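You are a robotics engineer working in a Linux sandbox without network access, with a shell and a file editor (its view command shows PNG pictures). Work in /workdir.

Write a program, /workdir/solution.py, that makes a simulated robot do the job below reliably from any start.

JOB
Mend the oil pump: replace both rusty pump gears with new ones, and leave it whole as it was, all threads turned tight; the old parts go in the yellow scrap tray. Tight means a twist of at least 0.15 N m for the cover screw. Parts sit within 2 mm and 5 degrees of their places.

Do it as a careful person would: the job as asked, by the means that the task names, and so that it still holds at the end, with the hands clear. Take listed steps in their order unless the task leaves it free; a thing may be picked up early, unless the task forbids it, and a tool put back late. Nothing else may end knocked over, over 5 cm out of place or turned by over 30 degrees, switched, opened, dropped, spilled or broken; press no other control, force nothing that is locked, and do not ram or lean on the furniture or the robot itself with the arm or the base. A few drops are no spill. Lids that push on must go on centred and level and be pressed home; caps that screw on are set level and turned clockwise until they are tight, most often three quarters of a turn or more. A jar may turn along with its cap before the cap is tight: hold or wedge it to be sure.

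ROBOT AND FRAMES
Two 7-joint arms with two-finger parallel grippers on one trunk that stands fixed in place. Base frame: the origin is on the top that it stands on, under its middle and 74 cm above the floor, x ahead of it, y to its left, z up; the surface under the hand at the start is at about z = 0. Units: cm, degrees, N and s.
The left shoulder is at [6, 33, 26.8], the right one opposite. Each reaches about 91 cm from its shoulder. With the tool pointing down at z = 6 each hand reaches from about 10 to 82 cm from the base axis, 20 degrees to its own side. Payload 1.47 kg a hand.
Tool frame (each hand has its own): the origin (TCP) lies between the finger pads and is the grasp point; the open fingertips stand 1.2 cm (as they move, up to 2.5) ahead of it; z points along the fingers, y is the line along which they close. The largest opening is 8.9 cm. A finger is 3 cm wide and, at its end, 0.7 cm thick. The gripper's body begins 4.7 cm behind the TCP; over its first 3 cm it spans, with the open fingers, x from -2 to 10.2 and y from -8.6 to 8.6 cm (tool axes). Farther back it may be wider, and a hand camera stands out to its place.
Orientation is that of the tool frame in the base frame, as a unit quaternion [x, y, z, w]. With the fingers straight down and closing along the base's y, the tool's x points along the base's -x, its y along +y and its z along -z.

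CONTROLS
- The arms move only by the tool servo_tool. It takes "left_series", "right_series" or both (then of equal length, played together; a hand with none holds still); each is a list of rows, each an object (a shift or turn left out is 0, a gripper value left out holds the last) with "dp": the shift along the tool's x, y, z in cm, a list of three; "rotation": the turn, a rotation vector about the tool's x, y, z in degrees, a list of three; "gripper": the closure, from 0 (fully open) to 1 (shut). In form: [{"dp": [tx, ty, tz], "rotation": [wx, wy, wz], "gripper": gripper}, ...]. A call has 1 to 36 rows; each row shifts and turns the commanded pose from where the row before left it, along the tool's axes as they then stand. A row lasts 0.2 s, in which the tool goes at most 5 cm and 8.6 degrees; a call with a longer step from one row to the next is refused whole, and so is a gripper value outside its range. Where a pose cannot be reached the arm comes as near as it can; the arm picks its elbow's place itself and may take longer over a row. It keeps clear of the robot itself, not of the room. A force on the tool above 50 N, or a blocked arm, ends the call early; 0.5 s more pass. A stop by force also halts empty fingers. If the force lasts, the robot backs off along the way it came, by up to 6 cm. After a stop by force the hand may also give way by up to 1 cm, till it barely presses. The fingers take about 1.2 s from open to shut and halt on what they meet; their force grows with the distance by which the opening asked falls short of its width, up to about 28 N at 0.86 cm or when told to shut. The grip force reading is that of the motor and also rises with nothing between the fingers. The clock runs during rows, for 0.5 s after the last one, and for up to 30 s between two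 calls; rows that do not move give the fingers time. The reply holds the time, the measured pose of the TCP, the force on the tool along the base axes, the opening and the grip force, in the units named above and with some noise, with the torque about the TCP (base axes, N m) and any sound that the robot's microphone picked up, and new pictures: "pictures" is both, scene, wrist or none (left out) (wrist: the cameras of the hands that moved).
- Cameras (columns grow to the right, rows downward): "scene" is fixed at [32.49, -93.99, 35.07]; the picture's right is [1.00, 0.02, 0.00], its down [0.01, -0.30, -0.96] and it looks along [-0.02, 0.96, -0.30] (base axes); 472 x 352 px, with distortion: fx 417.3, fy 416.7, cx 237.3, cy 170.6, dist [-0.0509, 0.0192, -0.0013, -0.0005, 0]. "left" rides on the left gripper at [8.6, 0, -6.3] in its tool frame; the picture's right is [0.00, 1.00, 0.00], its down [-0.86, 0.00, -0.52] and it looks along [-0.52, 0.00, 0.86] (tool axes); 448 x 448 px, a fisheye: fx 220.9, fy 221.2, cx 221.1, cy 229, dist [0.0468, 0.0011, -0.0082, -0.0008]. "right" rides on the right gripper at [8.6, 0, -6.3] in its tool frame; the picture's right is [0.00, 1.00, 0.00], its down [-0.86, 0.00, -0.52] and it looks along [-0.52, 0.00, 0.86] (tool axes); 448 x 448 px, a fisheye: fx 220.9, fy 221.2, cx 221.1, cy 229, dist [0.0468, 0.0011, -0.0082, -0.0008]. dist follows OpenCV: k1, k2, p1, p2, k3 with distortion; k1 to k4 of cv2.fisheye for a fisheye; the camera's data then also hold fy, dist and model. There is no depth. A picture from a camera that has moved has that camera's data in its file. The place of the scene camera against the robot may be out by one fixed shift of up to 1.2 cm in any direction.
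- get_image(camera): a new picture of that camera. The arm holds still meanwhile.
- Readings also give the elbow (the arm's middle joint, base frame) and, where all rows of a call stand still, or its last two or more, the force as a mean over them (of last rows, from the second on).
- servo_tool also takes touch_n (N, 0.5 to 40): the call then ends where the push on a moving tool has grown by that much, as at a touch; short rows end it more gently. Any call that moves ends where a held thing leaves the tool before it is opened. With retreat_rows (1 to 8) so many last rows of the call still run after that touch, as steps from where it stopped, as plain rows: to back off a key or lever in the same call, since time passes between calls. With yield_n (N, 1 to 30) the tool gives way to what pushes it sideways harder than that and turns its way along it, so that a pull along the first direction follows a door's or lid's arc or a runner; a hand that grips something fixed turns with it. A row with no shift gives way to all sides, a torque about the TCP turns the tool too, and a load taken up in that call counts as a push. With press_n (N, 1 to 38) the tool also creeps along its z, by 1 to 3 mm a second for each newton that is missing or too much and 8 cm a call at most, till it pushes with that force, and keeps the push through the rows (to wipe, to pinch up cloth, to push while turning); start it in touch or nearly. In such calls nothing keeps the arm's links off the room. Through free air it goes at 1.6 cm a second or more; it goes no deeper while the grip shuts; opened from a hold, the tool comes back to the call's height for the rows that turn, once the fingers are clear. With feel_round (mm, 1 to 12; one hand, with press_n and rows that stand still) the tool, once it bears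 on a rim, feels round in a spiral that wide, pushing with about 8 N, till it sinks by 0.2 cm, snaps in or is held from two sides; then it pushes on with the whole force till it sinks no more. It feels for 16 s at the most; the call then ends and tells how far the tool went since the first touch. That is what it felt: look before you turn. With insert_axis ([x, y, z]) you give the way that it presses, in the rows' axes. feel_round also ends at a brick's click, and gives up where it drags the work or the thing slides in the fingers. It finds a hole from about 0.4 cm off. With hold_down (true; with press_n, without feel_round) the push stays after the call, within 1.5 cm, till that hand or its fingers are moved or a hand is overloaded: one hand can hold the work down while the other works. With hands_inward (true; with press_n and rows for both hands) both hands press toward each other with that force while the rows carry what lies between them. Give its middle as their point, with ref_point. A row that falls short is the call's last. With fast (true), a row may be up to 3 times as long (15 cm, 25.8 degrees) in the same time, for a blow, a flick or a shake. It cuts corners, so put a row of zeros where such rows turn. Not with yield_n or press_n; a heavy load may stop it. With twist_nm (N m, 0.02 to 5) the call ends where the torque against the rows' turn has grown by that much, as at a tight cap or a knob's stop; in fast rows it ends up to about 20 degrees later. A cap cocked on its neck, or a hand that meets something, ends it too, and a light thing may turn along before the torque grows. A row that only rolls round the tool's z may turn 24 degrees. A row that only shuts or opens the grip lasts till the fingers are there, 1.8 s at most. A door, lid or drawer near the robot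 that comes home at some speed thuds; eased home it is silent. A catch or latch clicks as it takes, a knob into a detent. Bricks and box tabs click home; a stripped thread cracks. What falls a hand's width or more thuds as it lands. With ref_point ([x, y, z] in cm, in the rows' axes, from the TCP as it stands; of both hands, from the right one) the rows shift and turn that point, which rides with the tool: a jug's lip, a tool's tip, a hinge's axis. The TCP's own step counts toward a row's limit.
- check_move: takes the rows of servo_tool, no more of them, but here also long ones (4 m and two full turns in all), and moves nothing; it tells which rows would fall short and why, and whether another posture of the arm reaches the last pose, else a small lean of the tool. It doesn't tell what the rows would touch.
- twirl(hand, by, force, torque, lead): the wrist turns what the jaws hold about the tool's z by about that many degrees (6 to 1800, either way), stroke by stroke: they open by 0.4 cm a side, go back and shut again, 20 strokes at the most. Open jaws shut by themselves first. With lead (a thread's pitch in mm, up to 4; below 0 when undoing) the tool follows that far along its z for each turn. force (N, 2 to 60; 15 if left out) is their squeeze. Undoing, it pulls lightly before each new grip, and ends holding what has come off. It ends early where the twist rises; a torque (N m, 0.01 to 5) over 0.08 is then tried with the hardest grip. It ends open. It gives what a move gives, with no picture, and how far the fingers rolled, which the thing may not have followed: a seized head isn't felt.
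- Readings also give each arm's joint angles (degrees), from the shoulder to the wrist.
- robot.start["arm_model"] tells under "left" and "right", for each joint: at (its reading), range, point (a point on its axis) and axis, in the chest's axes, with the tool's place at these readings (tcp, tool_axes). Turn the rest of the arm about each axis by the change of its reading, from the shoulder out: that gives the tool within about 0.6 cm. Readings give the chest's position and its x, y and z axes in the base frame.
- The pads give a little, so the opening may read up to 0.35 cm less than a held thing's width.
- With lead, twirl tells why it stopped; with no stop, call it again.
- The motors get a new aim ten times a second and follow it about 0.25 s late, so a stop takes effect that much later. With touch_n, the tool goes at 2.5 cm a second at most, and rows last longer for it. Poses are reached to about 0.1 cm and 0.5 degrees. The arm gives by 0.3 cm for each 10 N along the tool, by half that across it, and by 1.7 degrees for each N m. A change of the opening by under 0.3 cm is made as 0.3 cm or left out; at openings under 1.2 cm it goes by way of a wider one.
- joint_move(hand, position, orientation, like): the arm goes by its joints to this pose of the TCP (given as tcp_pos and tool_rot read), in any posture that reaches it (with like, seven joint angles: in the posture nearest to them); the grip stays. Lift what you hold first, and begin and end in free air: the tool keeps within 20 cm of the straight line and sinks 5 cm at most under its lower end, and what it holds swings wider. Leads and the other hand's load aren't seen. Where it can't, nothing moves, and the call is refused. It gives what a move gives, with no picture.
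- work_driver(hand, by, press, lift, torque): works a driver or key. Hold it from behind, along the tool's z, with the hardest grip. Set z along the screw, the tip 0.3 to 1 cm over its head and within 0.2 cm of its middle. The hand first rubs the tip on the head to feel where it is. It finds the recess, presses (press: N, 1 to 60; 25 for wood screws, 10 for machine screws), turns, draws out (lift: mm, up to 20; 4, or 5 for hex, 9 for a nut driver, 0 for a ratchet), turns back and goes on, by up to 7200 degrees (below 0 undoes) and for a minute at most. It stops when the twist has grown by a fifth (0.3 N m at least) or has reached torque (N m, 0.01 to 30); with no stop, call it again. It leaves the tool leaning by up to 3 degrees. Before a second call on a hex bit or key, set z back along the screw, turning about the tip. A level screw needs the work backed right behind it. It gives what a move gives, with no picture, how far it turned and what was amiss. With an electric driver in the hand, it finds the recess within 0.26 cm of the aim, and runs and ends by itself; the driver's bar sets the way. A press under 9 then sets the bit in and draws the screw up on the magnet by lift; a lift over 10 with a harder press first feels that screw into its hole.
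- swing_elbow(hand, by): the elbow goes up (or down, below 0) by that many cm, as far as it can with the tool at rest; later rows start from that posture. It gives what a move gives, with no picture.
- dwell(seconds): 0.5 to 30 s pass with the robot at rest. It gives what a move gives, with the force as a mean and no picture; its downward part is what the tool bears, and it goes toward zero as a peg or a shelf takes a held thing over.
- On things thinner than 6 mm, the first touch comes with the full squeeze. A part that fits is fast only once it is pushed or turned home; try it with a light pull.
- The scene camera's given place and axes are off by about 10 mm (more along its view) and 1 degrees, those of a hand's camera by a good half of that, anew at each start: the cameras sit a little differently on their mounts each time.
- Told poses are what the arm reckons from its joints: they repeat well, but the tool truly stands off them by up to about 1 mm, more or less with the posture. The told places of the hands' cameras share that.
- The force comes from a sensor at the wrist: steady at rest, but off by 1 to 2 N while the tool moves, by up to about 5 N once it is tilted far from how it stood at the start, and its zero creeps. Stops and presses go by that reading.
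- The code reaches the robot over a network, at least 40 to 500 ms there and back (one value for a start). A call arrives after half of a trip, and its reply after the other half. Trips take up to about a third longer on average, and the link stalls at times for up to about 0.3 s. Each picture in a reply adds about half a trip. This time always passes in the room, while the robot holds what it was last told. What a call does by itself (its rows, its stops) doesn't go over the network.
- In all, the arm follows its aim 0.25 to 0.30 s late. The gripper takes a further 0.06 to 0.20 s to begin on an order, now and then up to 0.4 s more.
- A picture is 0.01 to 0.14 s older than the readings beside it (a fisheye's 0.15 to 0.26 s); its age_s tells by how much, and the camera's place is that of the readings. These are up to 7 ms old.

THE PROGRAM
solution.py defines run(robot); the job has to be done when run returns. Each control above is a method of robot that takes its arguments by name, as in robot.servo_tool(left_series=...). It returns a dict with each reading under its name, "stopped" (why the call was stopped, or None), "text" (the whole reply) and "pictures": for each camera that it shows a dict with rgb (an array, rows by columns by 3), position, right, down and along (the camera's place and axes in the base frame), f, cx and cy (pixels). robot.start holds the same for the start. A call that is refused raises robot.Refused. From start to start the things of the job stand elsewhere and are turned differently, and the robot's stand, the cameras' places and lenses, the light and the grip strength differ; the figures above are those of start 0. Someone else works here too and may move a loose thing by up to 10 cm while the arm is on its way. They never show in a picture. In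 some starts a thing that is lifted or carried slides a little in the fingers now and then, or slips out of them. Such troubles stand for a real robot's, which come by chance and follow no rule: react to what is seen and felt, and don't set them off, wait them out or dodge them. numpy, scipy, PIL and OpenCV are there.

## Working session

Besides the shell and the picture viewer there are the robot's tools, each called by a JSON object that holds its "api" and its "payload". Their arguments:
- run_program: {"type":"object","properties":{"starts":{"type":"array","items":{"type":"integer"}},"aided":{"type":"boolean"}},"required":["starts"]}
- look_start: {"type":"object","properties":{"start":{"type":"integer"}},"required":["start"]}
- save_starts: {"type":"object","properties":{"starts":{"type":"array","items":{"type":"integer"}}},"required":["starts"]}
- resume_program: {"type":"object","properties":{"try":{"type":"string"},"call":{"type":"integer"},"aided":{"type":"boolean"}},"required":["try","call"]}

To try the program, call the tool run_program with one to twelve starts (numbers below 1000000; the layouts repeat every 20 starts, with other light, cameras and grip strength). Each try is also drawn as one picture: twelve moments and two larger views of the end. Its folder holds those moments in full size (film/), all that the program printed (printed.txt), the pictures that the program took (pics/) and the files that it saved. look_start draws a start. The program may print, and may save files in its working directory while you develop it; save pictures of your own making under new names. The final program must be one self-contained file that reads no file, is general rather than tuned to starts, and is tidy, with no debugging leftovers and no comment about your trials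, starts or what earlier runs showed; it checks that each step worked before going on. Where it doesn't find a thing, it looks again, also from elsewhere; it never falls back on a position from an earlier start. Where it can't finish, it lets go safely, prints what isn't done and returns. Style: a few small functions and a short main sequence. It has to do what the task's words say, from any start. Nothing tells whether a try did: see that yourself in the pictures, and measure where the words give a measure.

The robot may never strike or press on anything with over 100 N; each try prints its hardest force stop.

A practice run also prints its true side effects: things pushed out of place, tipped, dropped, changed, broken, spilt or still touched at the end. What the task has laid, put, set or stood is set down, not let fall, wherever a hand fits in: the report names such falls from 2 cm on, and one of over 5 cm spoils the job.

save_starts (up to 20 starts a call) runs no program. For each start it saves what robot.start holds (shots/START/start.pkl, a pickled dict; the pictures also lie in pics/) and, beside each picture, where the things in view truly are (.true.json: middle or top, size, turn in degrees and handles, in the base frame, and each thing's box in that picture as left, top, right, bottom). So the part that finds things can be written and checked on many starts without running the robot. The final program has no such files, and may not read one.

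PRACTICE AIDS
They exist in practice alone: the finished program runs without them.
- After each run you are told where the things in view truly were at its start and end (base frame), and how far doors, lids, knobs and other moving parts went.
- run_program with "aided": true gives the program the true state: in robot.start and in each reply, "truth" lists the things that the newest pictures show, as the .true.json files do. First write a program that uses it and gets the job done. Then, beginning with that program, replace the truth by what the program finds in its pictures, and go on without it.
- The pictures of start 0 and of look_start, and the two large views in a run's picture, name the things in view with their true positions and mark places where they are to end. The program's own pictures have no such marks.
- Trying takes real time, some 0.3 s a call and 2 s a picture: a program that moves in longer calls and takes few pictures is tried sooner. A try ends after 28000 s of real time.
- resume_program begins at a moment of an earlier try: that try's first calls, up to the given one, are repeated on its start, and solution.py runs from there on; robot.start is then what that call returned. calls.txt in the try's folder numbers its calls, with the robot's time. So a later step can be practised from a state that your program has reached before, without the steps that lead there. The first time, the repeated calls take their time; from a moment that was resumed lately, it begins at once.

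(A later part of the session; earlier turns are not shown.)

```bash
cd /workdir && cat dev/p1_base.py dev/p3_hand.py
```

```text
"""Mend the oil pump: swap its two rusty gears for new ones and screw the cover down again."""
from collections import namedtuple
from contextlib import suppress

import cv2
import numpy as np
from scipy import ndimage
from scipy.optimize import least_squares
from scipy.spatial.transform import Rotation

# The parts, in cm. Places on the pump are counted from its middle; its long side is its y.
BOLTS = [(5.5, 7.4), (5.5, -7.4), (-5.5, -7.4), (-5.5, 7.4)]
SCREWS = [(3.5, -3.1), (-3.5, 3.1)]
SHAFTS = [(0, 1.75), (0, -1.75)]
PLATE_TOP, BOLT_TOP, HOUSING_TOP, COVER_TOP, GEAR_TOP = .8, 1.25, 4.8, 5.7, 3.7
TRAY_FLOOR, TRAY_TOP, BOARD_TOP, KEY_TOP, LEAFLET_TOP, LEAFLET_SLOPE = .4, 3., 3.2, 11., 27., 2.75
COVER_THICK, RIDGE_HIGH, HANDLE_RADIUS = .9, 1.6, .9
HEAD_WIDTH, HEAD_HIGH, SCREW_REACH, PITCH = 1.3, .8, 1.8, .125     # the reach is from the head's middle to the tip
STUB, STUB_WIDTH, GEAR_THICK, GEAR_AREA, TOOTH = 1.5, 1.2, 2.2, 10., 36.
PHASES = (18., 0.)      # the turns at which the left and the right gear mesh
GEAR_MIDDLE = {0: 2.6, 46: 2.24, 90: 2.08}      # its height for each lean at which a gear comes to rest
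HEAD_MIDDLE = {77: .72, 180: .4}                # the same for a screw's head
HOVER = 14.5    # at this height of the TCP the empty hand clears everything on the bench
TIP = 2.45      # the nearly shut fingertips stand this far ahead of the TCP

Pose = namedtuple('Pose', 'xy turn score', defaults=[0., 1.])
Part = namedtuple('Part', 'xy z turn lean', defaults=[0])   # its top face; it leans towards its turn (None: unknown)


class Trouble(Exception):
    """A step did not work out."""


class OutOfReach(Trouble):
    """The hand has no way or no room to get there."""


class Miss(Trouble):
    """The fingers came down on something, or shut on nothing."""


class Lost(Exception):
    """A thing is nowhere on the bench."""


def wrap(angle, period=360.):
    return (angle + period / 2) % period - period / 2


def unit(angle):
    return np.stack([np.cos(np.radians(angle)), np.sin(np.radians(angle))], -1)


def bearing(v):
    return np.degrees(np.arctan2(v[1], v[0]))


def apart(a, b):
    return np.linalg.norm(np.subtract(a, b), axis=-1)


def raised(xy, z):
    xy = np.asarray(xy, float)
    return np.concatenate([xy, np.broadcast_to(z, xy.shape[:-1])[..., None]], -1)


def placed(points, pose):
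    """Points of a thing's own frame in the base frame."""
    points = np.array(points, float)
    points[..., :2] = pose.xy + points[..., :1] * unit(pose.turn) + points[..., 1:2] * unit(pose.turn + 90)
    return points


# ---------------------------------------------------------------- moving
# A Goal's heading is the direction in which the camera stands out from the hand; its tilt lifts that side.

Goal = namedtuple('Goal', 'xy z heading tilt', defaults=[0.])
Load = namedtuple('Load', 'hold point turn')    # how a part is held; its place and turn against the tool


def tool_axes(heading, tilt):
    return Rotation.from_euler('ZXY', np.stack(np.broadcast_arrays(heading, 180, tilt), -1), degrees=True)


def aim(xy, z, point, heading, tilt=0.):
    """The goal that brings a point of the tool's frame to this place."""
    tcp = raised(xy, z) - tool_axes(heading, tilt).apply(point)
    return Goal(tcp[:2], tcp[2], heading, tilt)


def closure(opening):
    return float(np.clip(1 - opening / 8.87, 0, 1))


def hand_outline(goal, openings):
    """Points on the outside of the fingers, the gripper's body and its camera."""
    profile = [(TIP, 0), (TIP, .7), (1.5, 1), (.5, 1.2), (-1.5, 2.4), (-3, 3.8), (-4.7, 4.2), (-4.7, 2.5), (-4.7, 1)]
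    fingers = [(x, side * (opening / 2 + out), z - (max(opening - 1.8, 0) / 6.4) ** 2) for z, out in profile
               for x in np.linspace(-1.5, 1.5, 5) for side in (-1, 1) for opening in np.ravel(openings)]
    camera = [(x, y, -4.7) for x in np.linspace(-2, 10.2, 11) for y in (-2.2, -.7, .7, 2.2)]
    body = [p for z in np.arange(-7.7, -30, -3) for p in disc((0, 0), 5, z)[::2]]
    return tool_axes(goal.heading, goal.tilt).apply(fingers + camera + body) + raised(goal.xy, goal.z)


class Hand:
    def __init__(self, robot, side):
        model = robot.start['arm_model'][side]
        self.robot, self.side, self.readings = robot, side, dict(robot.start)
        self.base = np.array(model['point'][0][:2])
        self.wrist_sense = -np.sign(np.dot(model['axis'][6], model['tool_axes'][2]))
        self.fix = np.zeros(6)      # see View
        self.pump = None            # where this arm, with its own small errors, finds the pump
        self.load = None            # what it holds
        self.trail = self.base      # where the part that it went for was last
        self.parked = False
        self.track(afresh=True)

    def read(self, name):
        return np.array(self.readings[f'{self.side}_{name}'], float)

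    def track(self, afresh=False):
        """Follow the commanded pose, from which rows start: single readings scatter round it."""
        position, axes = self.read('tcp_pos'), Rotation.from_quat(self.read('tool_rot'))
        if afresh:
            self.position, self.axes, self.count = position, axes, 1
        else:
            self.count = min(self.count + 1, 8)
            self.position = self.position + (position - self.position) / self.count
            self.axes = self.axes * (self.axes.inv() * axes) ** (1 / self.count)

    @property
    def here(self):
        x, y, z = self.axes.as_matrix().T
        return Goal(self.position[:2], self.position[2], bearing(y) + 90, np.degrees(np.arctan2(x[2], -z[2])))

    def swing(self, goal, near=0.):
        """The heading against the direction from the arm's base, which is about what the last joint reads."""
        return near + wrap(goal.heading - bearing(goal.xy - self.base) - near)

    @property
    def wrist(self):
        return self.swing(self.here, self.wrist_sense * self.read('joint angles')[6])

    def slack(self, xy):
        """How far a place lies inside the arm's reach with the tool pointing down, and off the other arm."""
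        distance = apart(xy, self.base)
        return np.min([distance - 17.5, 70 - distance, apart(xy, self.base * [1, -1]) - 23], 0)

    def path(self, goals, step=4.6, turn=8.):
        """Poses along straight lines that bend round the arm's own base and never wind the wrist up."""
        poses, start, swing = [], self.here, self.wrist
        for goal in goals:
            line = np.linspace([*start.xy, start.z, swing, start.tilt],
                               [*goal.xy, goal.z, self.swing(goal), goal.tilt], 1000)
            offset = line[:, :2] - self.base
            distance = apart(offset, 0)
            line[:, :2] = self.base + offset * np.maximum(1, min(26, *distance[[0, -1]]) / distance)[:, None]
            line[:, 3] += bearing(offset.T)
            change = np.diff(line, axis=0)
            effort = np.r_[0, np.maximum(apart(change[:, :3], 0) / step, apart(change[:, 3:], 0) / turn).cumsum()]
            marks = np.linspace(0, effort[-1], int(np.ceil(effort[-1] - .01)) + 1)[1:]
            knots = np.transpose([np.interp(marks, effort, column) for column in line.T])
            poses += [(knot[:3], tool_axes(*knot[3:])) for knot in knots]
            start, swing = goal, self.swing(goal)
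        return poses

    def rows(self, poses):
        starts = [(self.position, self.axes)] + poses
        return [{'dp': axes.inv().apply(goal - position).tolist(),
                 'rotation': (axes.inv() * goal_axes).as_rotvec(degrees=True).tolist()}
                for (position, axes), (goal, goal_axes) in zip(starts, poses)]

    def servo(self, rows, **options):
        """Play rows and tell whether they were stopped."""
        self.readings = self.robot.servo_tool(**{f'{self.side}_series': rows}, **options)
        self.parked, stopped = False, bool(self.readings['stopped'])
        if stopped and 'touch_n' in options:
            self.position = raised(self.position[:2], self.read('tcp_pos')[2])
        elif stopped or 'press_n' in options:
            self.track(afresh=True)
        else:
            for row in rows:
                self.position = self.position + self.axes.apply(row.get('dp', [0, 0, 0]))
                self.axes = self.axes * Rotation.from_rotvec(row.get('rotation', [0, 0, 0]), degrees=True)
        if self.load:
            self.trail = self.position[:2]
        if apart(self.read('tcp_pos'), self.position) > .8:
            self.track(afresh=True)
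            raise Trouble('the arm fell short')
        if (self.axes.inv() * Rotation.from_quat(self.read('tool_rot'))).magnitude() > np.radians(3):
            self.track(afresh=True)
        if self.load and self.read('width') < .3:
            self.load = None
            raise Trouble('a part slipped out of the fingers')
        return stopped

    def route(self, goal, height):
        """Up, across at the given height or more, and down."""
        return [end._replace(z=max(end.z, height)) for end in (self.here, goal)] + [goal]

    def can_reach(self, goal):
        rows = self.rows(self.path(self.route(goal, HOVER)))
        if len(rows) > 36:
            rows = self.rows(self.path(self.route(goal, HOVER), 12, 24))
        return not rows or 'fall short' not in self.robot.check_move(**{f'{self.side}_series': rows})['text']

    def move(self, *goals, opening=None):
        poses = self.path(goals, 2. if self.load else 4.6) or [(self.position, self.axes)]
        for i in range(0, len(poses), 36):
            rows = self.rows(poses[i:i + 36])
            if opening is not None:
                rows[0]['gripper'] = closure(opening)
            if self.servo(rows):
                raise Trouble('the arm was stopped on its way')
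        self.track()

    def travel(self, goal, height=HOVER, opening=None):
        self.move(*self.route(goal, height), opening=opening)

    def rise(self, height=HOVER):
        if self.here.z < height:
            self.move(self.here._replace(z=height))

    def unfold(self, limit=45):
        """The elbow wanders off to the side in time; bring it back on top, and tell whether that was needed."""
        if abs(self.read('joint angles')[2]) < limit or self.load:
            return False
        self.rise(25)
        out = np.clip(bearing(self.here.xy - self.base), -60, 60)
        self.readings = self.robot.joint_move(
            hand=self.side, position=[*(self.base + 34 * unit(out)), 36], orientation=list(tool_axes(out, 0).as_quat()),
            like=[-self.wrist_sense * out, -20, 0, 120, 0, 80, 0])
        self.track(afresh=True)
        return True

    def park(self):
        if not self.parked:
            self.unfold()
            side = np.sign(self.base[1]) * 80
            self.travel(Goal(self.base + 58 * unit(side), 40., side))
            self.parked = True

    def lower(self, z, slow=.5, beyond=.5):
        """Sink to a touch that is expected at about this height of the TCP; tell by how much it came higher."""
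        top = self.here.z
        slow = min(z + slow, top)
        levels = np.r_[np.linspace(top, slow, min(6, int((top - slow) / 2) + 1) + 1)[1:],
                       np.linspace(slow, z - beyond, min(30, int(abs(slow - z + beyond) / .125) + 1) + 1)[1:]]
        self.servo(self.rows([(raised(self.here.xy, level), self.axes) for level in levels]), touch_n=3)
        return self.here.z - z

    def pull(self):
        """Lift a little, and tell whether that went freely."""
        poses = [(self.position + [0, 0, up], self.axes) for up in (.1, .2, .4, .7, 1.2, 2, 2.8)]
        return not self.servo(self.rows(poses), touch_n=14)

    def feel(self):
        """Feel round for the hole that the load has missed, and push it in."""
        self.servo([{}, {}], press_n=6, feel_round=5, insert_axis=self.axes.inv().apply([0, 0, -1]).tolist())

    def grip(self, opening):
        if opening:
            self.load = None
        self.servo([{'gripper': closure(opening)}])
        return self.read('width')

    def let_go(self):
        self.grip(self.read('width') + 1.1)

    def roll(self, degrees, pitch=0.):
        """Rows that turn the hand clockwise, seen from above, and follow a thread."""
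        n = int(abs(degrees) / 23.5) + 1
        return [{'rotation': [0, 0, degrees / n], 'dp': [0, 0, pitch * degrees / n / 360]}] * n

    def look(self):
        self.readings = self.robot.dwell(seconds=.5)
        return View(self.robot.get_image(camera=self.side)['pictures'][self.side], self.fix)
```

```bash
cd /workdir && cat dev/p4_bench.py dev/lim.py dev/tail.py dev/cal.py
```

```text
# ---------------------------------------------------------------- the bench

CIRCLE = np.arange(0., 360, 15)
HALF_CIRCLE = np.arange(-90., 91, 10)
TEETH = np.arange(-3., 40, 3)
CELL = .5
CELLS = np.stack(np.meshgrid(np.arange(0, 60, CELL), np.arange(-62, 62, CELL)), -1)

# Solids are made of rounded blocks: middle, half size, radius of the rounding, height.
PUMP_BLOCKS = [(0, 0, 6.5, 8.4, 0, PLATE_TOP), (0, 0, 0, 1.75, 3.25, HOUSING_TOP),
               (3.5, 0, 1.5, 1.2, 0, 4.5), (-3.5, 0, 2, .6, 0, 4.), *((*xy, 0, 0, .5, BOLT_TOP) for xy in BOLTS),
               *((*xy, 0, 0, 1.05, HOUSING_TOP) for xy in SCREWS), *((*xy, 0, 0, .6, 6.3) for xy in SHAFTS)]
COVER_BLOCKS = [(0, 0, 0, 1.75, 3.25, 0), (0, 0, 0, 1.75, 1.05, 1.6), *((*xy, 0, 0, 1.05, 1.3) for xy in SCREWS)]
TRAY_BLOCK, BOARD_BLOCK = (0, 0, 6.5, 8.5, 0, TRAY_TOP), (0, 0, 6.5, 7, 0, BOARD_TOP)
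KEY_BLOCK, GEAR_BLOCK, POST_BLOCK = (0, 0, .9, 3.8, 0, KEY_TOP), (0, 0, 0, 0, 2.7, 5.2), (0, 0, 0, 0, 6.5, 30)


def beside(xy, blocks):
    """How far places lie outside each of these placed blocks, seen from above."""
    offset = xy[..., None, :] - blocks[:, :2]
    outside = abs(np.stack([np.sum(offset * unit(blocks[:, 6] + turn), -1) for turn in (0, 90)], -1)) - blocks[:, 2:4]
    return apart(np.maximum(outside, 0), 0) + np.minimum(outside.max(-1), 0) - blocks[:, 4]


class Bench:
    """What is known of the bench, and which hand goes where."""

    def __init__(self, robot):
        self.hands = [Hand(robot, 'right'), Hand(robot, 'left')]
        self.hand = self.carrier = self.hands[0]    # the hand at work, and the one that last went for a part
        self.free = np.zeros(CELLS.shape[:2], bool)
        self.pump = self.tray = self.board = None
        self.cover = self.key = None    # unknown while they are carried or lost
        self.home = None                # how the key stands in its board
        self.leaflet = []               # as placed blocks; they also fill the unseen far side
        self.spots = []                 # where small things stand, the likeliest new gear first
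        self.misses = []                # the goals at which the fingers have failed in this step
        self.stray = False              # whether a new gear has left its spot and is not yet accounted for

    def look(self):
        view = self.hand.look()
        is_bare, seen = view.sample(bare, raised(CELLS, 0), last_row=235)
        seen &= apart(CELLS, view.origin[:2]) < .9 * view.origin[2]
        self.free[seen] = is_bare[seen] > .5
        return view

    def survey(self, x=26.):
        """Look the whole bench over, each hand its own side."""
        views = []
        for self.hand, other in (self.hands[::-1], self.hands):
            other.park()
            side = np.sign(self.hand.base[1])
            for y in (40, 22, 4):
                self.hand.travel(Goal(np.array([x, side * y]), 24., -90 * side), opening=9)
                views.append(self.look())
        self.take_stock(views)

    def take_stock(self, views):
        """Find the known things, then the leaflet and whatever small things stand about."""
        self.pump = self.pump or pick_out(views, PLATE)
        self.tray, self.board = pick_out(views, TRAY) or self.tray, pick_out(views, BOARD) or self.board
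        self.key, self.leaflet, self.spots = pick_out(views, KEY) or self.key, [], []
        odd = np.full(CELLS.shape[:2], 2.)
        for view in views:
            plain, seen = view.sample(lambda *tone: bare(*tone) + red(*tone), raised(CELLS, 2.2))
            seen &= apart(CELLS, view.origin[:2]) < view.origin[2]
            odd[seen] = np.minimum(odd, ndimage.gaussian_filter(np.clip(1 - plain, 0, 1), .7))[seen]
        odd[self.relief(CELLS, .6) > 0] = 0
        large = ndimage.distance_transform_edt(ndimage.distance_transform_edt(odd > .4, CELL) < 3.5, CELL) < 5
        ahead = np.maximum.accumulate(large & (odd > .4) & (CELLS[..., 0] > np.where(odd < 2, 35, 50)), 1)
        slope = raised(CELLS, ahead.cumsum(1) * CELL * LEAFLET_SLOPE)[::5, ::2].reshape(-1, 3)
        self.leaflet = [(x + 9, y, 9.5, 1.25, 0, top, 0) for x, y, top in slope if 0 < top < LEAFLET_TOP + 2]
        odd = ndimage.gaussian_filter(np.where(large | (odd > 1), 0, odd), 1.4 / CELL)
        spots = CELLS[(odd == ndimage.maximum_filter(odd, 13)) & (odd > .12)]
        self.spots = sorted(spots, key=lambda xy: -max(
            locate([view], gear_model(GEAR_TOP), xy, 2.5, .15, TEETH, .6).score for view in views))

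    def blocks(self):
        """All that is known to stand on the bench, with each block's turn added."""
        things = [(self.pump, PUMP_BLOCKS), (self.tray, [TRAY_BLOCK]), (self.board, [BOARD_BLOCK]),
                  (self.key, [KEY_BLOCK]), *((Pose(xy), [GEAR_BLOCK]) for xy in self.spots),
                  *((Pose(xy), [POST_BLOCK]) for xy in (np.zeros(2), *(hand.base for hand in self.hands)))]
        if self.cover:
            things.append((self.cover, np.add(COVER_BLOCKS, [0, 0, 0, 0, 0, self.cover.z])))
        return np.array([(*placed(block[:2], pose), *block[2:], pose.turn)
                         for pose, blocks in things if pose for block in blocks] + self.leaflet)

    def relief(self, xy, margin=0., blocks=None):
        """The height of the known things at a grid of places."""
        blocks = np.array(blocks) if blocks else self.blocks()
        return np.array([np.where(beside(row, blocks) < margin, blocks[:, 5], 0).max(-1) for row in xy])

    def clearance(self, goal, openings, blocks):
        points = hand_outline(goal, openings)
        blocks = blocks[beside(goal.xy, blocks) < 16 + abs(goal.tilt) / 4]
        above = points[:, 2:] - blocks[:, 5]
        return np.maximum(beside(points[:, :2], blocks), above).min(initial=9 if points[:, 2].min() > -.1 else 0)

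    def use(self, first, *others):
        """Bring in the hand that reaches all these places best, or at least the first."""
        def ease(hand):
            slack = min(3, *(hand.slack(xy) for xy in (first, *others)))
            return slack + 10 * min(0, hand.slack(first)) + .1 * (hand is self.hand)

        return self.call_in(max(self.hands, key=ease))

    def other(self, hand):
        return self.hands[hand is self.hands[0]]

    def call_in(self, hand):
        self.other(hand).park()
        self.hand = hand
        if hand.pump is None:
            self.measure_pump()
        return hand

    def go_for(self, xy):
        """Note where the hand is about to take a part: a search for it would begin there."""
        self.carrier, self.hand.trail = self.hand, xy
        return self.hand

    def choose(self, goals, openings=2.2, room=-9., costs=0.):
        """The handiest of these goals that the hand reaches with at least this much room round it."""
        hand, blocks, options = self.hand, self.blocks(), []
        hand.unfold()
        for goal, cost in zip(goals, np.broadcast_to(costs, len(goals))):
            swing, slack = hand.swing(goal), hand.slack(goal.xy - 23 * unit(goal.tilt)[1] * unit(goal.heading))
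            if abs(swing) < 168 and slack > -14 and (clearance := self.clearance(goal, openings, blocks)) > room:
                cost += abs(swing - hand.wrist) / 300 + max(0, abs(swing) - 130) / 30
                cost += 4 * sum(apart(goal.xy, miss.xy) < 2.5 and abs(wrap(goal.heading - miss.heading, 180)) < 20
                                for miss in self.misses)
                options.append((cost - min(2.5, clearance) - min(4, slack) / 2, goal))
        best = [goal for _, goal in sorted(options, key=lambda option: option[0])[:16]]
        while not (goal := next(filter(hand.can_reach, best), None)):
            if not (best and hand.unfold(15)):
                raise OutOfReach('a place is out of reach')
        return goal

    def choose_grip(self, goals, hold, costs=0.):
        """A grip with room for the fingers all the way in; the other hand is called in if this one has none."""
        openings = np.linspace(hold.width, hold.opening, 4)
        with suppress(Trouble):
            return self.choose(goals, openings, .05, costs)
        self.call_in(self.other(self.hand))
        return self.choose(goals, openings, .05, costs)

    def carry(self, goal):
        """Bring the load over the goal, no higher than it takes to clear the pump or the key."""
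        hand = self.hand
        way = [position[:2] for position, _ in hand.path([goal])] + [goal.xy]
        past_key = self.key and apart(way, self.key.xy).min() < (12 if hand.load.hold is BY_RIDGE else 8)
        floor = KEY_TOP if past_key else COVER_TOP + 1.6 if self.cover and self.cover.z > 4 else HOUSING_TOP + STUB
        height = floor + 1.3 + hand.load.hold.below + hand.load.point[2]
        hand.travel(goal._replace(z=height), height)

    def look_at(self, xy, z=HOVER, headings=CIRCLE, lead=7.):
        """A view with the camera about over this place."""
        goals = [Goal(xy - lead * unit(heading), z, heading) for heading in headings]
        self.hand.travel(self.choose(goals, self.hand.read('width'), .5))
        return self.look()

    def look_twice(self, xy, z=HOVER, lead=5.):
        """Views of a place from two sides."""
        first = self.look_at(xy, z, lead=lead)
        return [first, self.look_at(xy, z, self.hand.here.heading + np.arange(105, 256, 15), lead)]

    def look_round(self, xy, z=16.):
        """Slanting views of a place from all the sides that the hand gets to."""
        views = []
        for side in bearing(xy - self.hand.base) + np.arange(-150, 151, 60):
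            with suppress(Trouble):
                views.append(self.look_at(xy + .7 * z * unit(side), z, side + np.arange(-90, 91, 30), 8.6))
        return views

    def measure_pump(self):
        """Calibrate the hand's camera on the pump's bolts, seen from several sides and heights."""
        hand, views = self.hand, []
        outward = bearing(self.pump.xy - hand.base)
        for swing, z, lead in ((-130, 22, 9), (-110, HOVER, 5), (-40, HOVER, 11), (0, HOVER, 4),
                               (50, 22, 6), (110, HOVER, 11), (130, HOVER, 5)):
            headings = outward + swing + np.array([-15, 0, 15])
            options = [Goal(self.pump.xy - k * lead * unit(h), z, h) for h in headings for k in (1, .6, .2, 2)]
            with suppress(Trouble):
                hand.travel(self.choose([goal for goal in options if hand.slack(goal.xy) > 0][:3]), opening=9)
                views.append(self.look())
        pump = calibrate(views, self.pump) if views else self.pump._replace(score=0)
        if pump.score < 12 and hand.slack(pump.xy) > 0:
            hand.fix[:] = 0
            raise Trouble("the pump's bolts were not seen well")
        hand.pump = self.pump = pump

    def free_spot(self, room=12.):
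        """A bare place near the pump that the hand reaches."""
        free = ndimage.binary_closing(self.free) & (self.relief(CELLS) == 0)
        space = ndimage.distance_transform_edt(np.pad(free, 1), CELL)[1:-1, 1:-1]
        merit = np.minimum(space, room) + np.minimum(self.hand.slack(CELLS), 6) - apart(CELLS, self.pump.xy) / 15
        return CELLS[np.unravel_index(merit.argmax(), merit.shape)]

    def clear_spot(self, room=12.):
        """A free spot that a fresh look has borne out."""
        for _ in range(4):
            xy = self.free_spot(room)
            self.look_at(xy, 20)
            if apart(xy, self.free_spot(room)) < 2.5:
                break
        return self.free_spot(room)


def pick_out(views, model):
    """Find a large thing anywhere in these views. Unlike its picture on the leaflet, it fits them all at one place."""
    rough = best_of(locate(views, model, view.origin[:2], 24, .5, HALF_CIRCLE) for view in views)
    pose = best_of(locate([view], model, rough.xy, 4, .2, rough.turn + np.arange(-12, 13, 3)) for view in views)
    return pose if pose.score > .5 else None
FAILS, LIMIT = 5, 1700

# ======== dev harness ========
import sys, pickle, time, traceback, functools, os
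np.set_printoptions(precision=2, suppress=True, linewidth=200)
STATE = {}; LOG = open('log.txt', 'w'); NOW = {'t': 0, 'n': 0, 'depth': 0, 'seen': set()}
def fmt(a):
    if isinstance(a, tuple) and hasattr(a, '_fields'):
        if isinstance(a, Hold): return next(k for k, v in globals().items() if v is a)
        if isinstance(a, Model): return f'M({a.level:.1f},{a.cue.__name__})'
        return type(a).__name__[0] + '(' + ','.join(fmt(x) for x in a) + ')'
    if isinstance(a, (float, np.floating)): return f'{a:.2f}'
    if isinstance(a, np.ndarray): return str(a) if a.size < 8 else f'arr{a.shape}'
    if isinstance(a, (list, tuple)): return '[' + ','.join(fmt(x) for x in a) + ']' if len(a) < 5 else f'list{len(a)}'
    if isinstance(a, Hand): return a.side[0]
    if isinstance(a, (Bench, View)): return ''
    if callable(a): return getattr(a, '__name__', 'fn')
    return str(a)
def note(*a): LOG.write(f"{NOW['t']:6.1f} #{NOW['n']:<4d}" + ' ' * NOW['depth'] + ' '.join(fmt(x) for x in a) + '\n'); LOG.flush()
def logged(f, enter=False):
    @functools.wraps(f)
    def g(*a, **k):
        if enter: note('>', f.__name__, *a); NOW['depth'] += 1; keep = NOW.get('in', ''); NOW['in'] = keep + '/' + f.__name__
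        try: r = f(*a, **k)
        except Exception as e:
            if enter: NOW['depth'] -= 1; NOW['in'] = keep
            note('!', f.__name__, repr(e))
            if not isinstance(e, (Trouble, Lost)): note(traceback.format_exc()[-600:])
            raise
        if enter: NOW['depth'] -= 1; NOW['in'] = keep; note('<', f.__name__, r)
        else: note('=', f.__name__, *a, *[f'{x}={fmt(y)}' for x, y in k.items()], '->', r)
        return r
    return g
class Limit(BaseException): pass
class Spy:
    def __init__(s, robot): s.r = robot; s.start = robot.start; s.Refused = robot.Refused
    def __getattr__(s, name):
        f = getattr(s.r, name)
        def g(*a, **k):
            if NOW['t'] > globals().get('LIMIT', 1500): raise Limit('dev limit')
            r = f(*a, **k); NOW['n'] += 1; NOW['t'] = r.get('time', NOW['t'])
            side = 'left' if 'left_series' in k or 'left' in (k.get('hand'), k.get('camera')) else 'right'
            opts = {x: y for x, y in k.items() if not x.endswith('series')}
            if name == 'check_move':
                if 'short' in r['text']: note('  check', side, r['text'][:170])
            elif name == 'get_image':
                T = [t for t in r.get('truth', []) if 'centre' in t and t['name'] not in ('leaflet',) and any(w in t['name'] for w in ('pump', 'cover screw', 'key', 'scrap', 'gear board'))]
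                T = [f"{t['name'].replace('pump ', '')}{t['centre']}y{t['yaw']:.0f}" + (f"T{t['tilt']}" if t['tilt'] else '') for t in T]
                new = [t for t in T if t not in NOW.setdefault('seen', set())]; NOW['seen'] |= set(T)
                note('  pic', side, *new)
            elif name != 'dwell':
                q = Rotation.from_quat(r[side + '_tool_rot']).as_matrix()
                ex = [l for l in r['text'].split('\n') if not l.startswith(('left_', 'right_', 'chest', 'time', 'left joints', 'right joints'))]
                note('  ' + name[:5], side[0], len(k.get(side + '_series', [])), opts or '', r[side + '_tcp_pos'], f'h{bearing(q[:, 1]) + 90:.1f}', 'w', r[side + '_width'], 'F', r[side + '_contact_force'], 'Tz', r[side + '_wrist_torque'][2], 'J7', r[side + '_joint angles'][6], 'Q', np.round(r[side + '_joint angles'][:6]).astype(int), ' / '.join(ex)[:260])
            return r
        return g
for _n in [n for n in globals().get('QUIET', ('locate', 'calibrate', 'carve')) if n in globals()]: globals()[_n] = logged(globals()[_n])
_sb = spot_bolts
def spot_bolts(*a):
    global locate
    keep = locate; locate = getattr(keep, '__wrapped__', keep)
    try: return _sb(*a)
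    finally: locate = keep
for _n in [n for n in 'lay_screw turn_over move_cover take_screw insert_screw run_in_screw spin_screw feel_on_housing drive take snatch set_down seat press_home refind spin_screws lift_cover fit_cover find_cover scrap_gear inspect find_gear shift_gear fit_gear find_parts hold_key stand_key lay_key take_key_anyhow find_key_hole tighten_screw return_key seated_gear count_scrap fetch_stray clear_out find_key find insert_gear free_hand'.split() if n in globals()]: globals()[_n] = logged(globals()[_n], True)
STEPS = [(s[0], globals()[s[1].__name__], *s[2:]) for s in STEPS]
for _c, _ns in ((Hand, ('lower',)), (Bench, ('choose', 'free_spot', 'use'))):
    for _n in _ns: setattr(_c, _n, logged(getattr(_c, _n)))
_run = run
_binit = Bench.__init__
def _bi(s, robot): _binit(s, robot); STATE['bench'] = s
Bench.__init__ = _bi
_hl = Hand.look
def _look(s):
    v = _hl(s); STATE.setdefault('views', []).append((NOW['n'], s.side, NOW.get('in', ''), ('View', v.picture, v.fix))); return v
Hand.look = _look
_ts = Bench.take_stock
def _stock(s, views):
    global locate
    keep = locate; locate = getattr(keep, '__wrapped__', keep)
    try: _ts(s, views)
    finally: locate = keep
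    note('STOCK', s.pump, s.tray, s.board, s.key, *s.spots)
Bench.take_stock = _stock
def dump(x):
    if isinstance(x, View): return ('View', x.picture, x.fix.copy())
    if callable(x): return None
    if isinstance(x, Bench): return {k: dump(v) for k, v in vars(x).items()}
    if isinstance(x, Hand): return {k: dump(v) for k, v in vars(x).items() if k in ('side', 'fix', 'pump', 'load', 'parked')}
    if isinstance(x, dict): return {k: dump(v) for k, v in x.items()}
    if isinstance(x, (list, tuple)): return [dump(v) for v in x]
    return x
_fh = free_hand
def free_hand(bench):
    NOW['fails'] = NOW.get('fails', 0) + (sys._getframe(1).f_code.co_name == 'persist')
    if NOW['fails'] > globals().get('FAILS', 1): raise Limit('dev limit')
    _fh(bench)
def run(robot):
    try: _run(Spy(robot))
    except (Exception, Limit):
        note(traceback.format_exc()); print(traceback.format_exc()[-250:] if 'dev limit' not in traceback.format_exc()[-30:] else 'LIMIT in ' + NOW.get('in', ''))
    finally: print('t', NOW['t'], 'calls', NOW['n']); pickle.dump(dump(STATE), open('state.pkl', 'wb'))
exec(open('/workdir/dev/off.py').read())
from PIL import Image
def pics(run):
    out = []
    for f in sorted(glob.glob(f'/workdir/runs/{run}/pics/*.json')):
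        if 'true' in f or '/000_' in f: continue
        p = json.load(open(f)); p['rgb'] = np.array(Image.open(f[:-5] + '.png').convert('RGB'))
        for k in ('position', 'right', 'down', 'along'): p[k] = np.array(p[k])
        out.append((f.split('/')[-1][:-5], p))
    return out
```

```bash
cd /workdir && cat dev/p2_vision.py
```

```text
# ---------------------------------------------------------------- pictures

class View:
    """A hand camera's picture. `fix` corrects the camera's mount (shift, turn) and is shared by its views."""

    def __init__(self, picture, fix):
        self.picture, self.fix = picture, fix
        u, _, vt = np.linalg.svd(np.array([picture[k] for k in ('right', 'down', 'along')], float).T)
        self.told_axes = u @ vt
        tone = np.log(picture['rgb'] + np.float32(6))
        samples = tone[40:270:4, 70:380:4].reshape(-1, 3)
        table = np.median(samples, 0)
        for width in (.2, .12, .08):
            off = samples - table
            table = np.median(samples[np.ptp(off, axis=1) <= max(width, np.percentile(np.ptp(off, axis=1), 20))], 0)
        self.tone = tone - table    # log colour, zero on the bare table

    @property
    def origin(self):
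        return self.picture['position'] + self.told_axes @ self.fix[:3]

    def project(self, points):
        pic = self.picture
        axes = self.told_axes @ Rotation.from_rotvec(self.fix[3:], degrees=True).as_matrix()
        q = (points - self.origin) @ axes
        radius = np.hypot(q[..., 0], q[..., 1]) + 1e-9
        theta = np.arctan2(radius, q[..., 2])
        scale = theta * np.polyval([*pic['dist'][::-1], 1], theta ** 2) / radius
        return q[..., :2] * scale[..., None] * [pic['f'], pic['fy']] + [pic['cx'], pic['cy']]

    def cast(self, points, z):
        """Where the rays through these points meet the level z."""
        rays = points - self.origin
        return self.origin[:2] + rays[..., :2] * ((z - self.origin[2]) / rays[..., 2:])

    def sample(self, cue, points, last_row=280):
        """A colour cue at a grid of points, and which of them the picture shows clear of the fingers."""
        u, v = np.moveaxis(self.project(points), -1, 0).astype(np.float32)
        seen = (np.hypot(u - self.picture['cx'], v - self.picture['cy']) < 245) & (abs(u - 224) < 220)
        return cv2.remap(cue(*cv2.split(self.tone)), u, v, cv2.INTER_CUBIC), seen & (v > 3) & (v < last_row)


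def steel(r, g, b):
    return np.clip(b, -.6, 1.)


def slate(r, g, b):
    return np.clip(b - r, 0, .5) * 2 * np.clip(1 - 2 * g, 0, 1)


def yellow(r, g, b):
    return np.clip((g - b - .3) * 3, 0, 1)


def red(r, g, b):
    return np.clip((r - g - .15) * 3, 0, 1)


def wood(r, g, b):
    return np.clip((g - b - .03) * 12, 0, 1) * np.clip(g * 6, 0, 1) * (1 - yellow(r, g, b))


def rust(r, g, b):
    return np.clip((r - g - .04) * 14, 0, 1) * np.clip(-g * 5 - .5, 0, 1) * np.clip(3 - (r - g) * 6, 0, 1)


def ruddy(r, g, b):
    return np.clip(2 * r - g, -2, 0)


def grey(r, g, b):
    return np.clip((b - r - .08) * 12, 0, 1) * np.clip((g / 4 + r - b + .36) * 10, 0, 1)


def dark(r, g, b):
    return np.maximum(np.clip(-g, -.6, 1.), red(r, g, b) * 2 - 1)


def black(r, g, b):
    return np.clip(-2 * g - .6, 0, 1) * (1 - red(r, g, b))


def streak(r, g, b):
    return cv2.GaussianBlur(np.clip(cv2.morphologyEx(g, cv2.MORPH_BLACKHAT, np.ones((15, 15))), 0, .4), (0, 0), 3)


def bare(r, g, b):
    return np.float32((abs(b - r) < .17) & (abs(g - r) < .13) & (g - b < .08) & (g > -.7) & (g < .45))


def grid(xy, half, step):
    ticks = np.arange(-round(half / step), round(half / step) + 1) * step
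    return xy + np.stack(np.meshgrid(ticks, ticks), -1)


# ---------------------------------------------------------------- what things look like
# A model is a level to match on, a radius, a colour cue, and shaded flat faces in the order to paint them.

Model = namedtuple('Model', 'level radius cue faces')


def disc(xy, radius, z):
    return raised(xy + radius * unit(np.arange(0, 360, 15)), z)


def slab(half_x, half_y, z):
    return raised([(half_x, half_y), (half_x, -half_y), (-half_x, -half_y), (-half_x, half_y)], z)


def teeth(z):
    flank = np.array([(1.35, -11), (1.75, -8), (2.15, -2), (2.15, 2), (1.75, 8), (1.35, 11)])
    return raised(np.concatenate([flank[:, :1] * unit(flank[:, 1] + TOOTH * k) for k in range(10)]), z)


def stadium(z):
    arc = 3.25 * unit(np.arange(0, 181, 15)) + SHAFTS[0]
    return raised(np.concatenate([arc, -arc]), z)


def gear_model(level, cue=steel):
    return Model(level, 2.4, cue, [(teeth(level), 1)])


def prism(outline, low, high):
    ring = np.roll(outline, -1, 0)
    return [np.concatenate([raised([a, b], low), raised([b, a], high)]) for a, b in zip(outline, ring)]


def toppled_model(lean, spin, cue=steel):
    """A gear on the table whose axis leans towards its x. Only flanks that face up mirror the light."""
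    tip_over, level = Rotation.from_euler('zy', [spin, lean], degrees=True), GEAR_MIDDLE[lean]
    half, stub = GEAR_THICK / 2, disc((0, 0), STUB_WIDTH / 2, 0)[::2, :2]
    flank = .7 if lean == 90 else 0
    pieces = []
    for outline, low, high, shades in [(stub, -half - STUB, -half, [.8]), (stub, half, half + STUB, [.8]),
                                       (teeth(0)[:, :2], -half, half, [flank, flank, 1, flank, flank, 0])]:
        sides = prism(outline, low, high) + [raised(outline[::-1], low), raised(outline, high)]
        sides = [tip_over.apply(side) + (0, 0, level) for side in sides]
        pieces.append((sides, [*np.resize(shades, len(outline)), .7, .7], np.array([side.mean(0) for side in sides]),
                       np.array([np.cross(side, np.roll(side, -1, 0)).sum(0) for side in sides])))

    def faces(view, pose):
        eye = placed(view.origin - [*pose.xy, 0], Pose(0, -pose.turn))
        for sides, shades, middles, normals in sorted(pieces, key=lambda piece: -apart(piece[2].mean(0), eye)):
            facing = np.sum((eye - middles) * normals, 1) > 0
            order = np.r_[np.argsort(-apart(middles[:-2], eye)), -2, -1]
            yield from ((sides[i], shades[i]) for i in order if facing[i])

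    return Model(level, 3.4, cue, faces)


def cover_model(top, lean):
    """Face up, or face down with the shafts' bores showing."""
    ears = np.array(SCREWS) * (-1 if lean else 1, 1)
    holes = [disc(xy, .5, top) for xy in ears] + [disc(xy, .65, top) for xy in SHAFTS if lean]
    plate = [stadium(top), *(disc(xy, 1.05, top) for xy in ears)]
    return Model(top, 6.4, grey, [(face, 1) for face in plate] + [(hole, 0) for hole in holes])


def screw_model(floor, lean):
    """A loose screw, placed by the middle of its head, which lies towards its x or stands on the floor."""
    level = floor + HEAD_MIDDLE[lean]
    head, shank = (disc((0, 0), radius, 0)[::2, :2] for radius in (HEAD_WIDTH / 2, .38))
    faces = prism(head, -HEAD_HIGH / 2, HEAD_HIGH / 2) + prism(shank, -SCREW_REACH, 0) + [raised(head, HEAD_HIGH / 2)]
    tip_over = Rotation.from_euler('y', lean, degrees=True)
    return Model(level, 2.3, black, [(tip_over.apply(face) + (0, 0, level), 1) for face in faces])


def handle(low, high, middle=0.):
    outline = slab(.9, 3.75, 0)[:, :2] + (middle, 0)
    return [(face, 1) for face in [raised(outline, high), *prism(outline, low, high)]]


PLATE = Model(PLATE_TOP, 12.5, slate, [(slab(6.5, 8.4, PLATE_TOP), 1), (stadium(5), .3)])
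BOLT = Model(BOLT_TOP, .85, steel, [(disc((0, 0), .5, BOLT_TOP), 1)])
TRAY = Model(TRAY_TOP, 12., yellow, [(slab(6.5, 8.5, TRAY_TOP), 1)])
BOARD = Model(BOARD_TOP, 10.5, wood, [(slab(6.5, 7., BOARD_TOP), 1)])
HOLE = Model(BOARD_TOP, 1., dark, [(disc((0, 0), .4, BOARD_TOP), 1)])
KEY = Model(KEY_TOP, 5., red, handle(9.1, KEY_TOP))
LYING_KEY = Model(HANDLE_RADIUS, 7., dark, [(slab(5.2, .27, HANDLE_RADIUS), .8), *handle(.1, 1.7, -4.4)])


def locate(views, model, xy, reach, step, turns=(0.,), edge=None, allowed=True):
    """The pose within reach of xy at which the model fits the views best.

    The views are redrawn as maps of the model's level; `edge` keeps only detail finer than that."""
    def detail(image, seen):
        def blur(sigma):
            return cv2.GaussianBlur(image * seen, (0, 0), sigma) / (cv2.GaussianBlur(seen, (0, 0), sigma) + 1e-4)
        return (blur(.8) - blur((edge or model.radius) / step)) * seen

    n, m = round(model.radius / step), round(reach / step)
    scores, weight = np.zeros((len(turns), 2 * m + 1, 2 * m + 1)), 1e-6
    for view in views:
        image, seen = view.sample(model.cue, raised(grid(xy, (n + m) * step, step), model.level))
        seen = seen.astype(np.float32)
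        image = detail(image, seen)
        round_window = np.float32(apart(grid(0, n, 1), 0) <= n)
        power = cv2.matchTemplate(image ** 2, round_window, cv2.TM_CCORR)
        share = cv2.matchTemplate(seen, round_window, cv2.TM_CCORR) / round_window.sum()
        share = np.clip(share * 2 - 1, 0, 1)
        weight = weight + share
        for score, turn in zip(scores, turns):
            pattern = paint(view, model, Pose(np.array(xy), turn), n, step)
            pattern = detail(pattern, np.ones_like(pattern)) * round_window
            score += share * cv2.matchTemplate(image, pattern, cv2.TM_CCORR) / (
                np.sqrt(np.maximum(power, 0) + 1e-3 * round_window.sum()) * np.linalg.norm(pattern))
    scores *= allowed / np.maximum(weight, 1)
    best = np.unravel_index(scores.argmax(), scores.shape)
    t, row, column = [i + summit(scores[best[:k] + (slice(None),) + best[k + 1:]], i) for k, i in enumerate(best)]
    return Pose(xy + (np.array([column, row]) - m) * step, np.interp(t, range(len(turns)), turns), scores[best])


def best_of(poses):
    return max(poses, key=lambda pose: pose.score)


def paint(view, model, pose, n, step):
    """The model as this view would show it on a map of 2n + 1 cells a side."""
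    canvas = np.zeros((4 * (2 * n + 1),) * 2, np.float32)
    for corners, shade in model.faces(view, pose) if callable(model.faces) else model.faces:
        cells = (view.cast(placed(corners, pose), model.level) - pose.xy) / step + n
        cv2.fillPoly(canvas, [np.int32(np.round((cells * 4 + 1.5) * 16))], float(shade), shift=4)
    return cv2.resize(canvas, (2 * n + 1,) * 2, interpolation=cv2.INTER_AREA)


def summit(values, i):
    """How far the true peak lies from the highest sample."""
    if not 0 < i < len(values) - 1:
        return 0.
    a, b, c = values[i - 1:i + 2]
    return (a - c) / (2 * (a - 2 * b + c) - 1e-12)


def carve(views, cue, cells, floor, bulk=3.2):
    """The largest lump above the floor that shows this colour from all sides: its middle and its long way."""
    voxels = np.stack([raised(cells, z) for z in np.arange(-2.6, 20 if cue is red else 11, .4)], 2)
    colour, seen = np.stack([view.sample(cue, voxels.reshape(len(cells), -1, 3)) for view in views], 1)
    missed = np.sum((1 - np.clip(colour, 0, 1)) * seen, 0) / np.maximum(seen.sum(0), 1)
    solid = (np.clip(1 - 2 * missed, 0, 1) * (seen.sum(0) > 2)).reshape(voxels.shape[:3])
    solid[voxels[..., 2] < floor[..., None] + .2] = 0
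    density = ndimage.gaussian_filter(solid, bulk, mode='constant').ravel()
    if density.max() < bulk / 40:
        return None
    points = voxels.reshape(-1, 3)
    weights = solid.ravel() * (apart(points, points[density.argmax()]) < (6 if cue is red else bulk))
    middle = np.average(points, 0, weights)
    long_way = np.linalg.eigh(np.cov(points[:, :2].T, aweights=weights))[1][:, 1]
    return Part(middle[:2], middle[2], bearing(long_way), None)


def make_out_key(views, xy):
    """The middle of the key's handle. The shaft, a dark streak, leans from straight down towards the turn."""
    cells = grid(xy, 14, .4)
    key = carve(views, red, cells, np.full(cells.shape[:2], -9.))
    if not key:
        return None
    leans, skews = (a.ravel() for a in np.meshgrid(np.arange(-178.5, 180, 3), np.arange(-42, 43, 7)))
    down, out = unit(leans).T
    ways = raised(out[:, None] * unit(key.turn + 90 + skews), -down)
    shafts = raised(key.xy, key.z) + np.linspace(2, 9.5, 16)[:, None, None] * ways
    shown, seen = np.stack([view.sample(streak, shafts, 448) for view in views], 1)
    fits = np.sum(np.sqrt(shown.clip(0)) * seen, (0, 1)) / (seen.sum((0, 1)) + 5) - .03 * (skews != 0)
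    best = np.argmax(fits * (shafts[-1, :, 2] > -1.5))
    turn = key.turn + skews[best] + 90 * np.sign(leans[best])
    return Part(key.xy, max(key.z + .3, HANDLE_RADIUS), turn, abs(leans[best]))


def make_out_cover(views, xy, rests):
    """The cover, if it lies about level with one of these heights of its upper face and these leans."""
    fits = [(locate(views, cover_model(*rest), xy, 12, .3, HALF_CIRCLE, 1.2), rest) for rest in rests]
    rough, (top, lean) = max(fits, key=lambda fit: fit[0].score)
    pose = locate(views, cover_model(top, lean), rough.xy, .6, .06, rough.turn + np.arange(-8, 9, 2), .6)
    return Part(pose.xy, top, pose.turn, lean) if rough.score > .57 else None


def make_out_screw(views, xy, floor):
    """A loose screw on the table, the pump's plate or its cover; from afar, whatever might be one."""
    near = apart(grid(0, 14, .2), 0) < 14
    fits = [(locate(views, screw_model(z, 77), xy, 14, .2, CIRCLE[::2], 1., near & (abs(floor - z) < .5)), z)
            for z in (0, PLATE_TOP, COVER_TOP)]
    rough, z = max(fits, key=lambda fit: fit[0].score)
    fits = [(locate(views, screw_model(z, lean), rough.xy, 1.3, .06, np.arange(-6, end, 6), .8), lean)
            for lean, end in ((77, 367), (180, 0))]
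    pose, lean = max(fits, key=lambda fit: fit[0].score)
    sure = pose.score > .5 or rough.score > .44 and apart(pose.xy, xy) >= 7
    return Part(pose.xy, z + HEAD_MIDDLE[lean], pose.turn, lean) if sure else None


def spot_bolts(view, pump, reach):
    """The plate's bolts that the view shows: their numbers and pixels."""
    found = []
    for i, xy in enumerate(placed(BOLTS, pump)):
        over_rim = view.cast(raised(xy, BOLT_TOP), COVER_TOP)
        body = [(SHAFTS, 3.9), (SCREWS, 1.9)]
        if all(apart(placed(middles, pump), over_rim).min() > radius for middles, radius in body):
            bolt = locate([view], BOLT, xy, reach, .05)
            if bolt.score > .6:
                found.append((i, view.project(raised(bolt.xy, BOLT_TOP))))
    return found


def calibrate(views, pump):
    """Fit the camera's mount (kept in the views' fix) and the pump's pose to the bolts in several views."""
    fix = views[0].fix

    def misses(x):
        fix[:] = x[:6]
        bolts = raised(placed(BOLTS, Pose(x[6:8], x[8])), BOLT_TOP)
        return np.concatenate([view.project(bolts[i]) - pixel for view, i, pixel in marks] + [x[:6] * .1])

    for reach in (1.5, .8, .3):
        marks = [(view, *mark) for view in views for mark in spot_bolts(view, pump, reach)]
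        x = least_squares(misses, [*fix, *pump.xy, pump.turn], loss='cauchy', f_scale=4 * reach).x
        good = np.sum(apart(misses(x)[:-6].reshape(-1, 2), 0) < 1.5)
        pump = Pose(x[6:8], x[8], good)
    return pump
```

View /workdir/runs/043_start215/film.png

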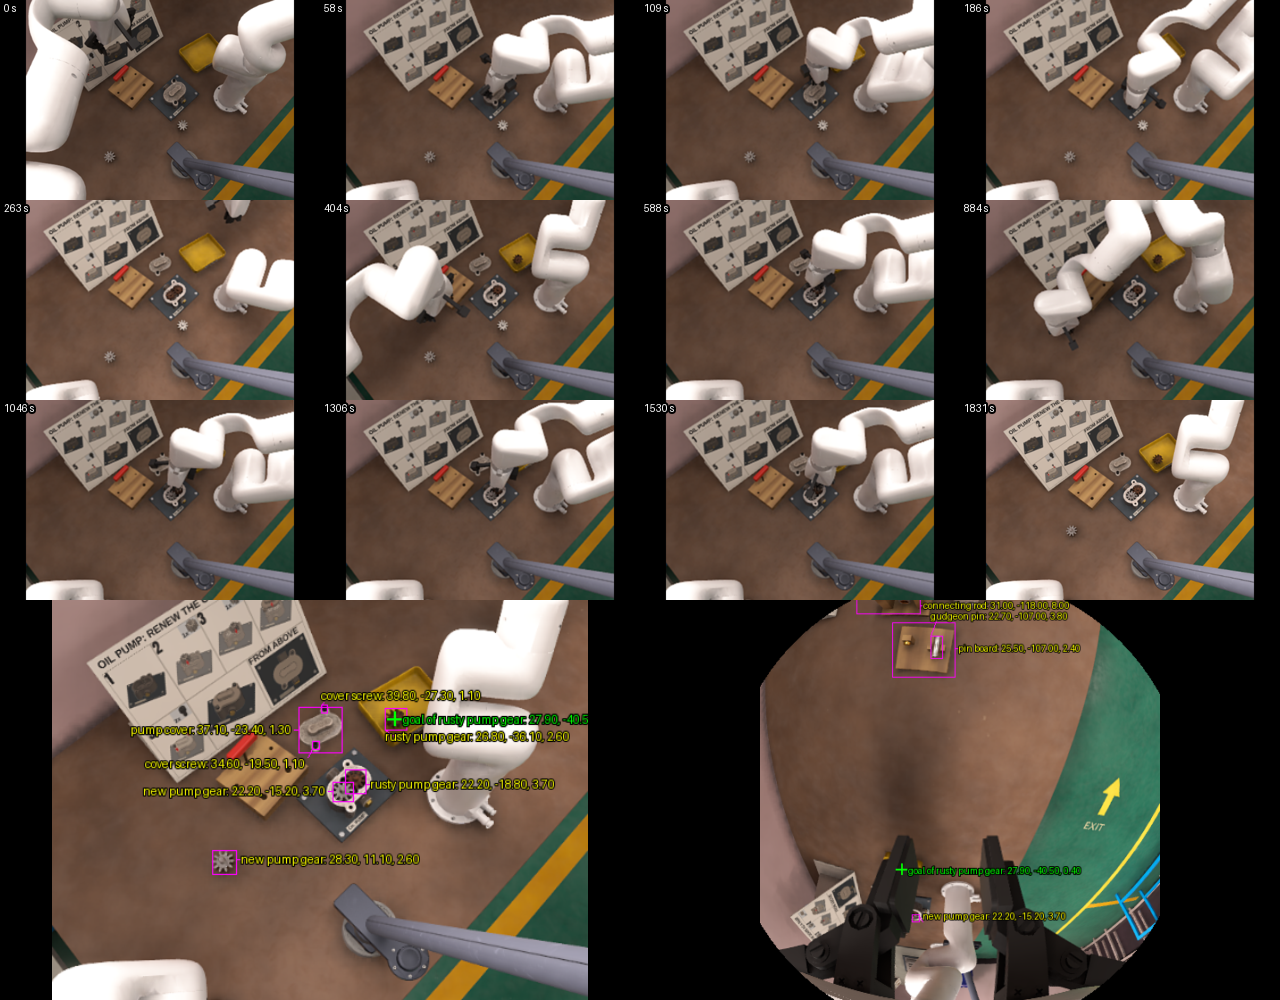

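```bash
cd /workdir && cat dev/off.py | head -40; ls runs/043_start215 runs/043_start215/pics | head -20; sed -n 1,5p runs/043_start215/calls.txt; grep -c . runs/043_start215/calls.txt
```

```text
import pickle,sys,time,glob,json
exec(''.join(open(f'/workdir/dev/{f}.py').read() for f in('p1_base','p2_vision','p3_hand','p4_bench','p5_job')))
sys.path.insert(0,'/workdir/dev')
from mont import mont
from cam import load as loadpic
np.set_printoptions(precision=2,suppress=True,linewidth=150)
ALLT=pickle.load(open('/workdir/dev/allT.pkl','rb'))
def overlay(view,model,pose,half=None,size=300,draw=True):
    half=half or model.radius*1.3; step=2*half/size
    uv=view.project(raised(grid(pose.xy,half,step),model.level)).astype(np.float32)
    im=cv2.remap(view.picture['rgb'],uv[...,0],uv[...,1],cv2.INTER_CUBIC); n=im.shape[0]//2
    if draw=='paint': im=np.repeat(np.uint8(np.clip(paint(view,model,pose,n,step)*150+80,0,255))[...,None],3,2)
    elif draw=='cue': im=np.repeat(np.uint8(np.clip(view.sample(model.cue,raised(grid(pose.xy,half,step),model.level))[0]*150+80,0,255))[...,None],3,2)
    elif draw:
      for c,s in (model.faces(view,pose) if callable(model.faces) else model.faces):
        cells=(view.cast(placed(c,pose),model.level)-pose.xy)/step+n
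        cv2.polylines(im,[np.int32(cells*16)],True,(0,255,0),1,cv2.LINE_AA,4)
    return np.ascontiguousarray(im.transpose(1,0,2)[::-1,::-1])
def undump(x):
    if isinstance(x,list) and len(x)==3 and isinstance(x[0],str) and x[0]=='View' or isinstance(x,tuple) and len(x)==3 and isinstance(x[0],str) and x[0]=='View': return View(x[1],x[2])
    if isinstance(x,dict): return {k:undump(v) for k,v in x.items()}
    if isinstance(x,list): return [undump(v) for v in x]
    return x
def state(run): return undump(pickle.load(open(f'/workdir/runs/{run}/state.pkl','rb')))
def P(p): return f'({p.xy[0]:.2f},{p.xy[1]:.2f}) {p.turn:.1f} s{p.score:.2f}'
runs/043_start215:
calls.txt
film
film.png
pics
printed.txt
solution.py

runs/043_start215/pics:
000_left.json
000_left.png
000_right.json
000_right.png
000_scene.json
000_scene.png
005_left.json
005_left.png
008_left.json
008_left.png
012_left.json
1 3.4 s servo_tool
2 6.6 s servo_tool
3 7.8 s dwell
4 7.9 s get_image
5 9.7 s servo_tool
791
```

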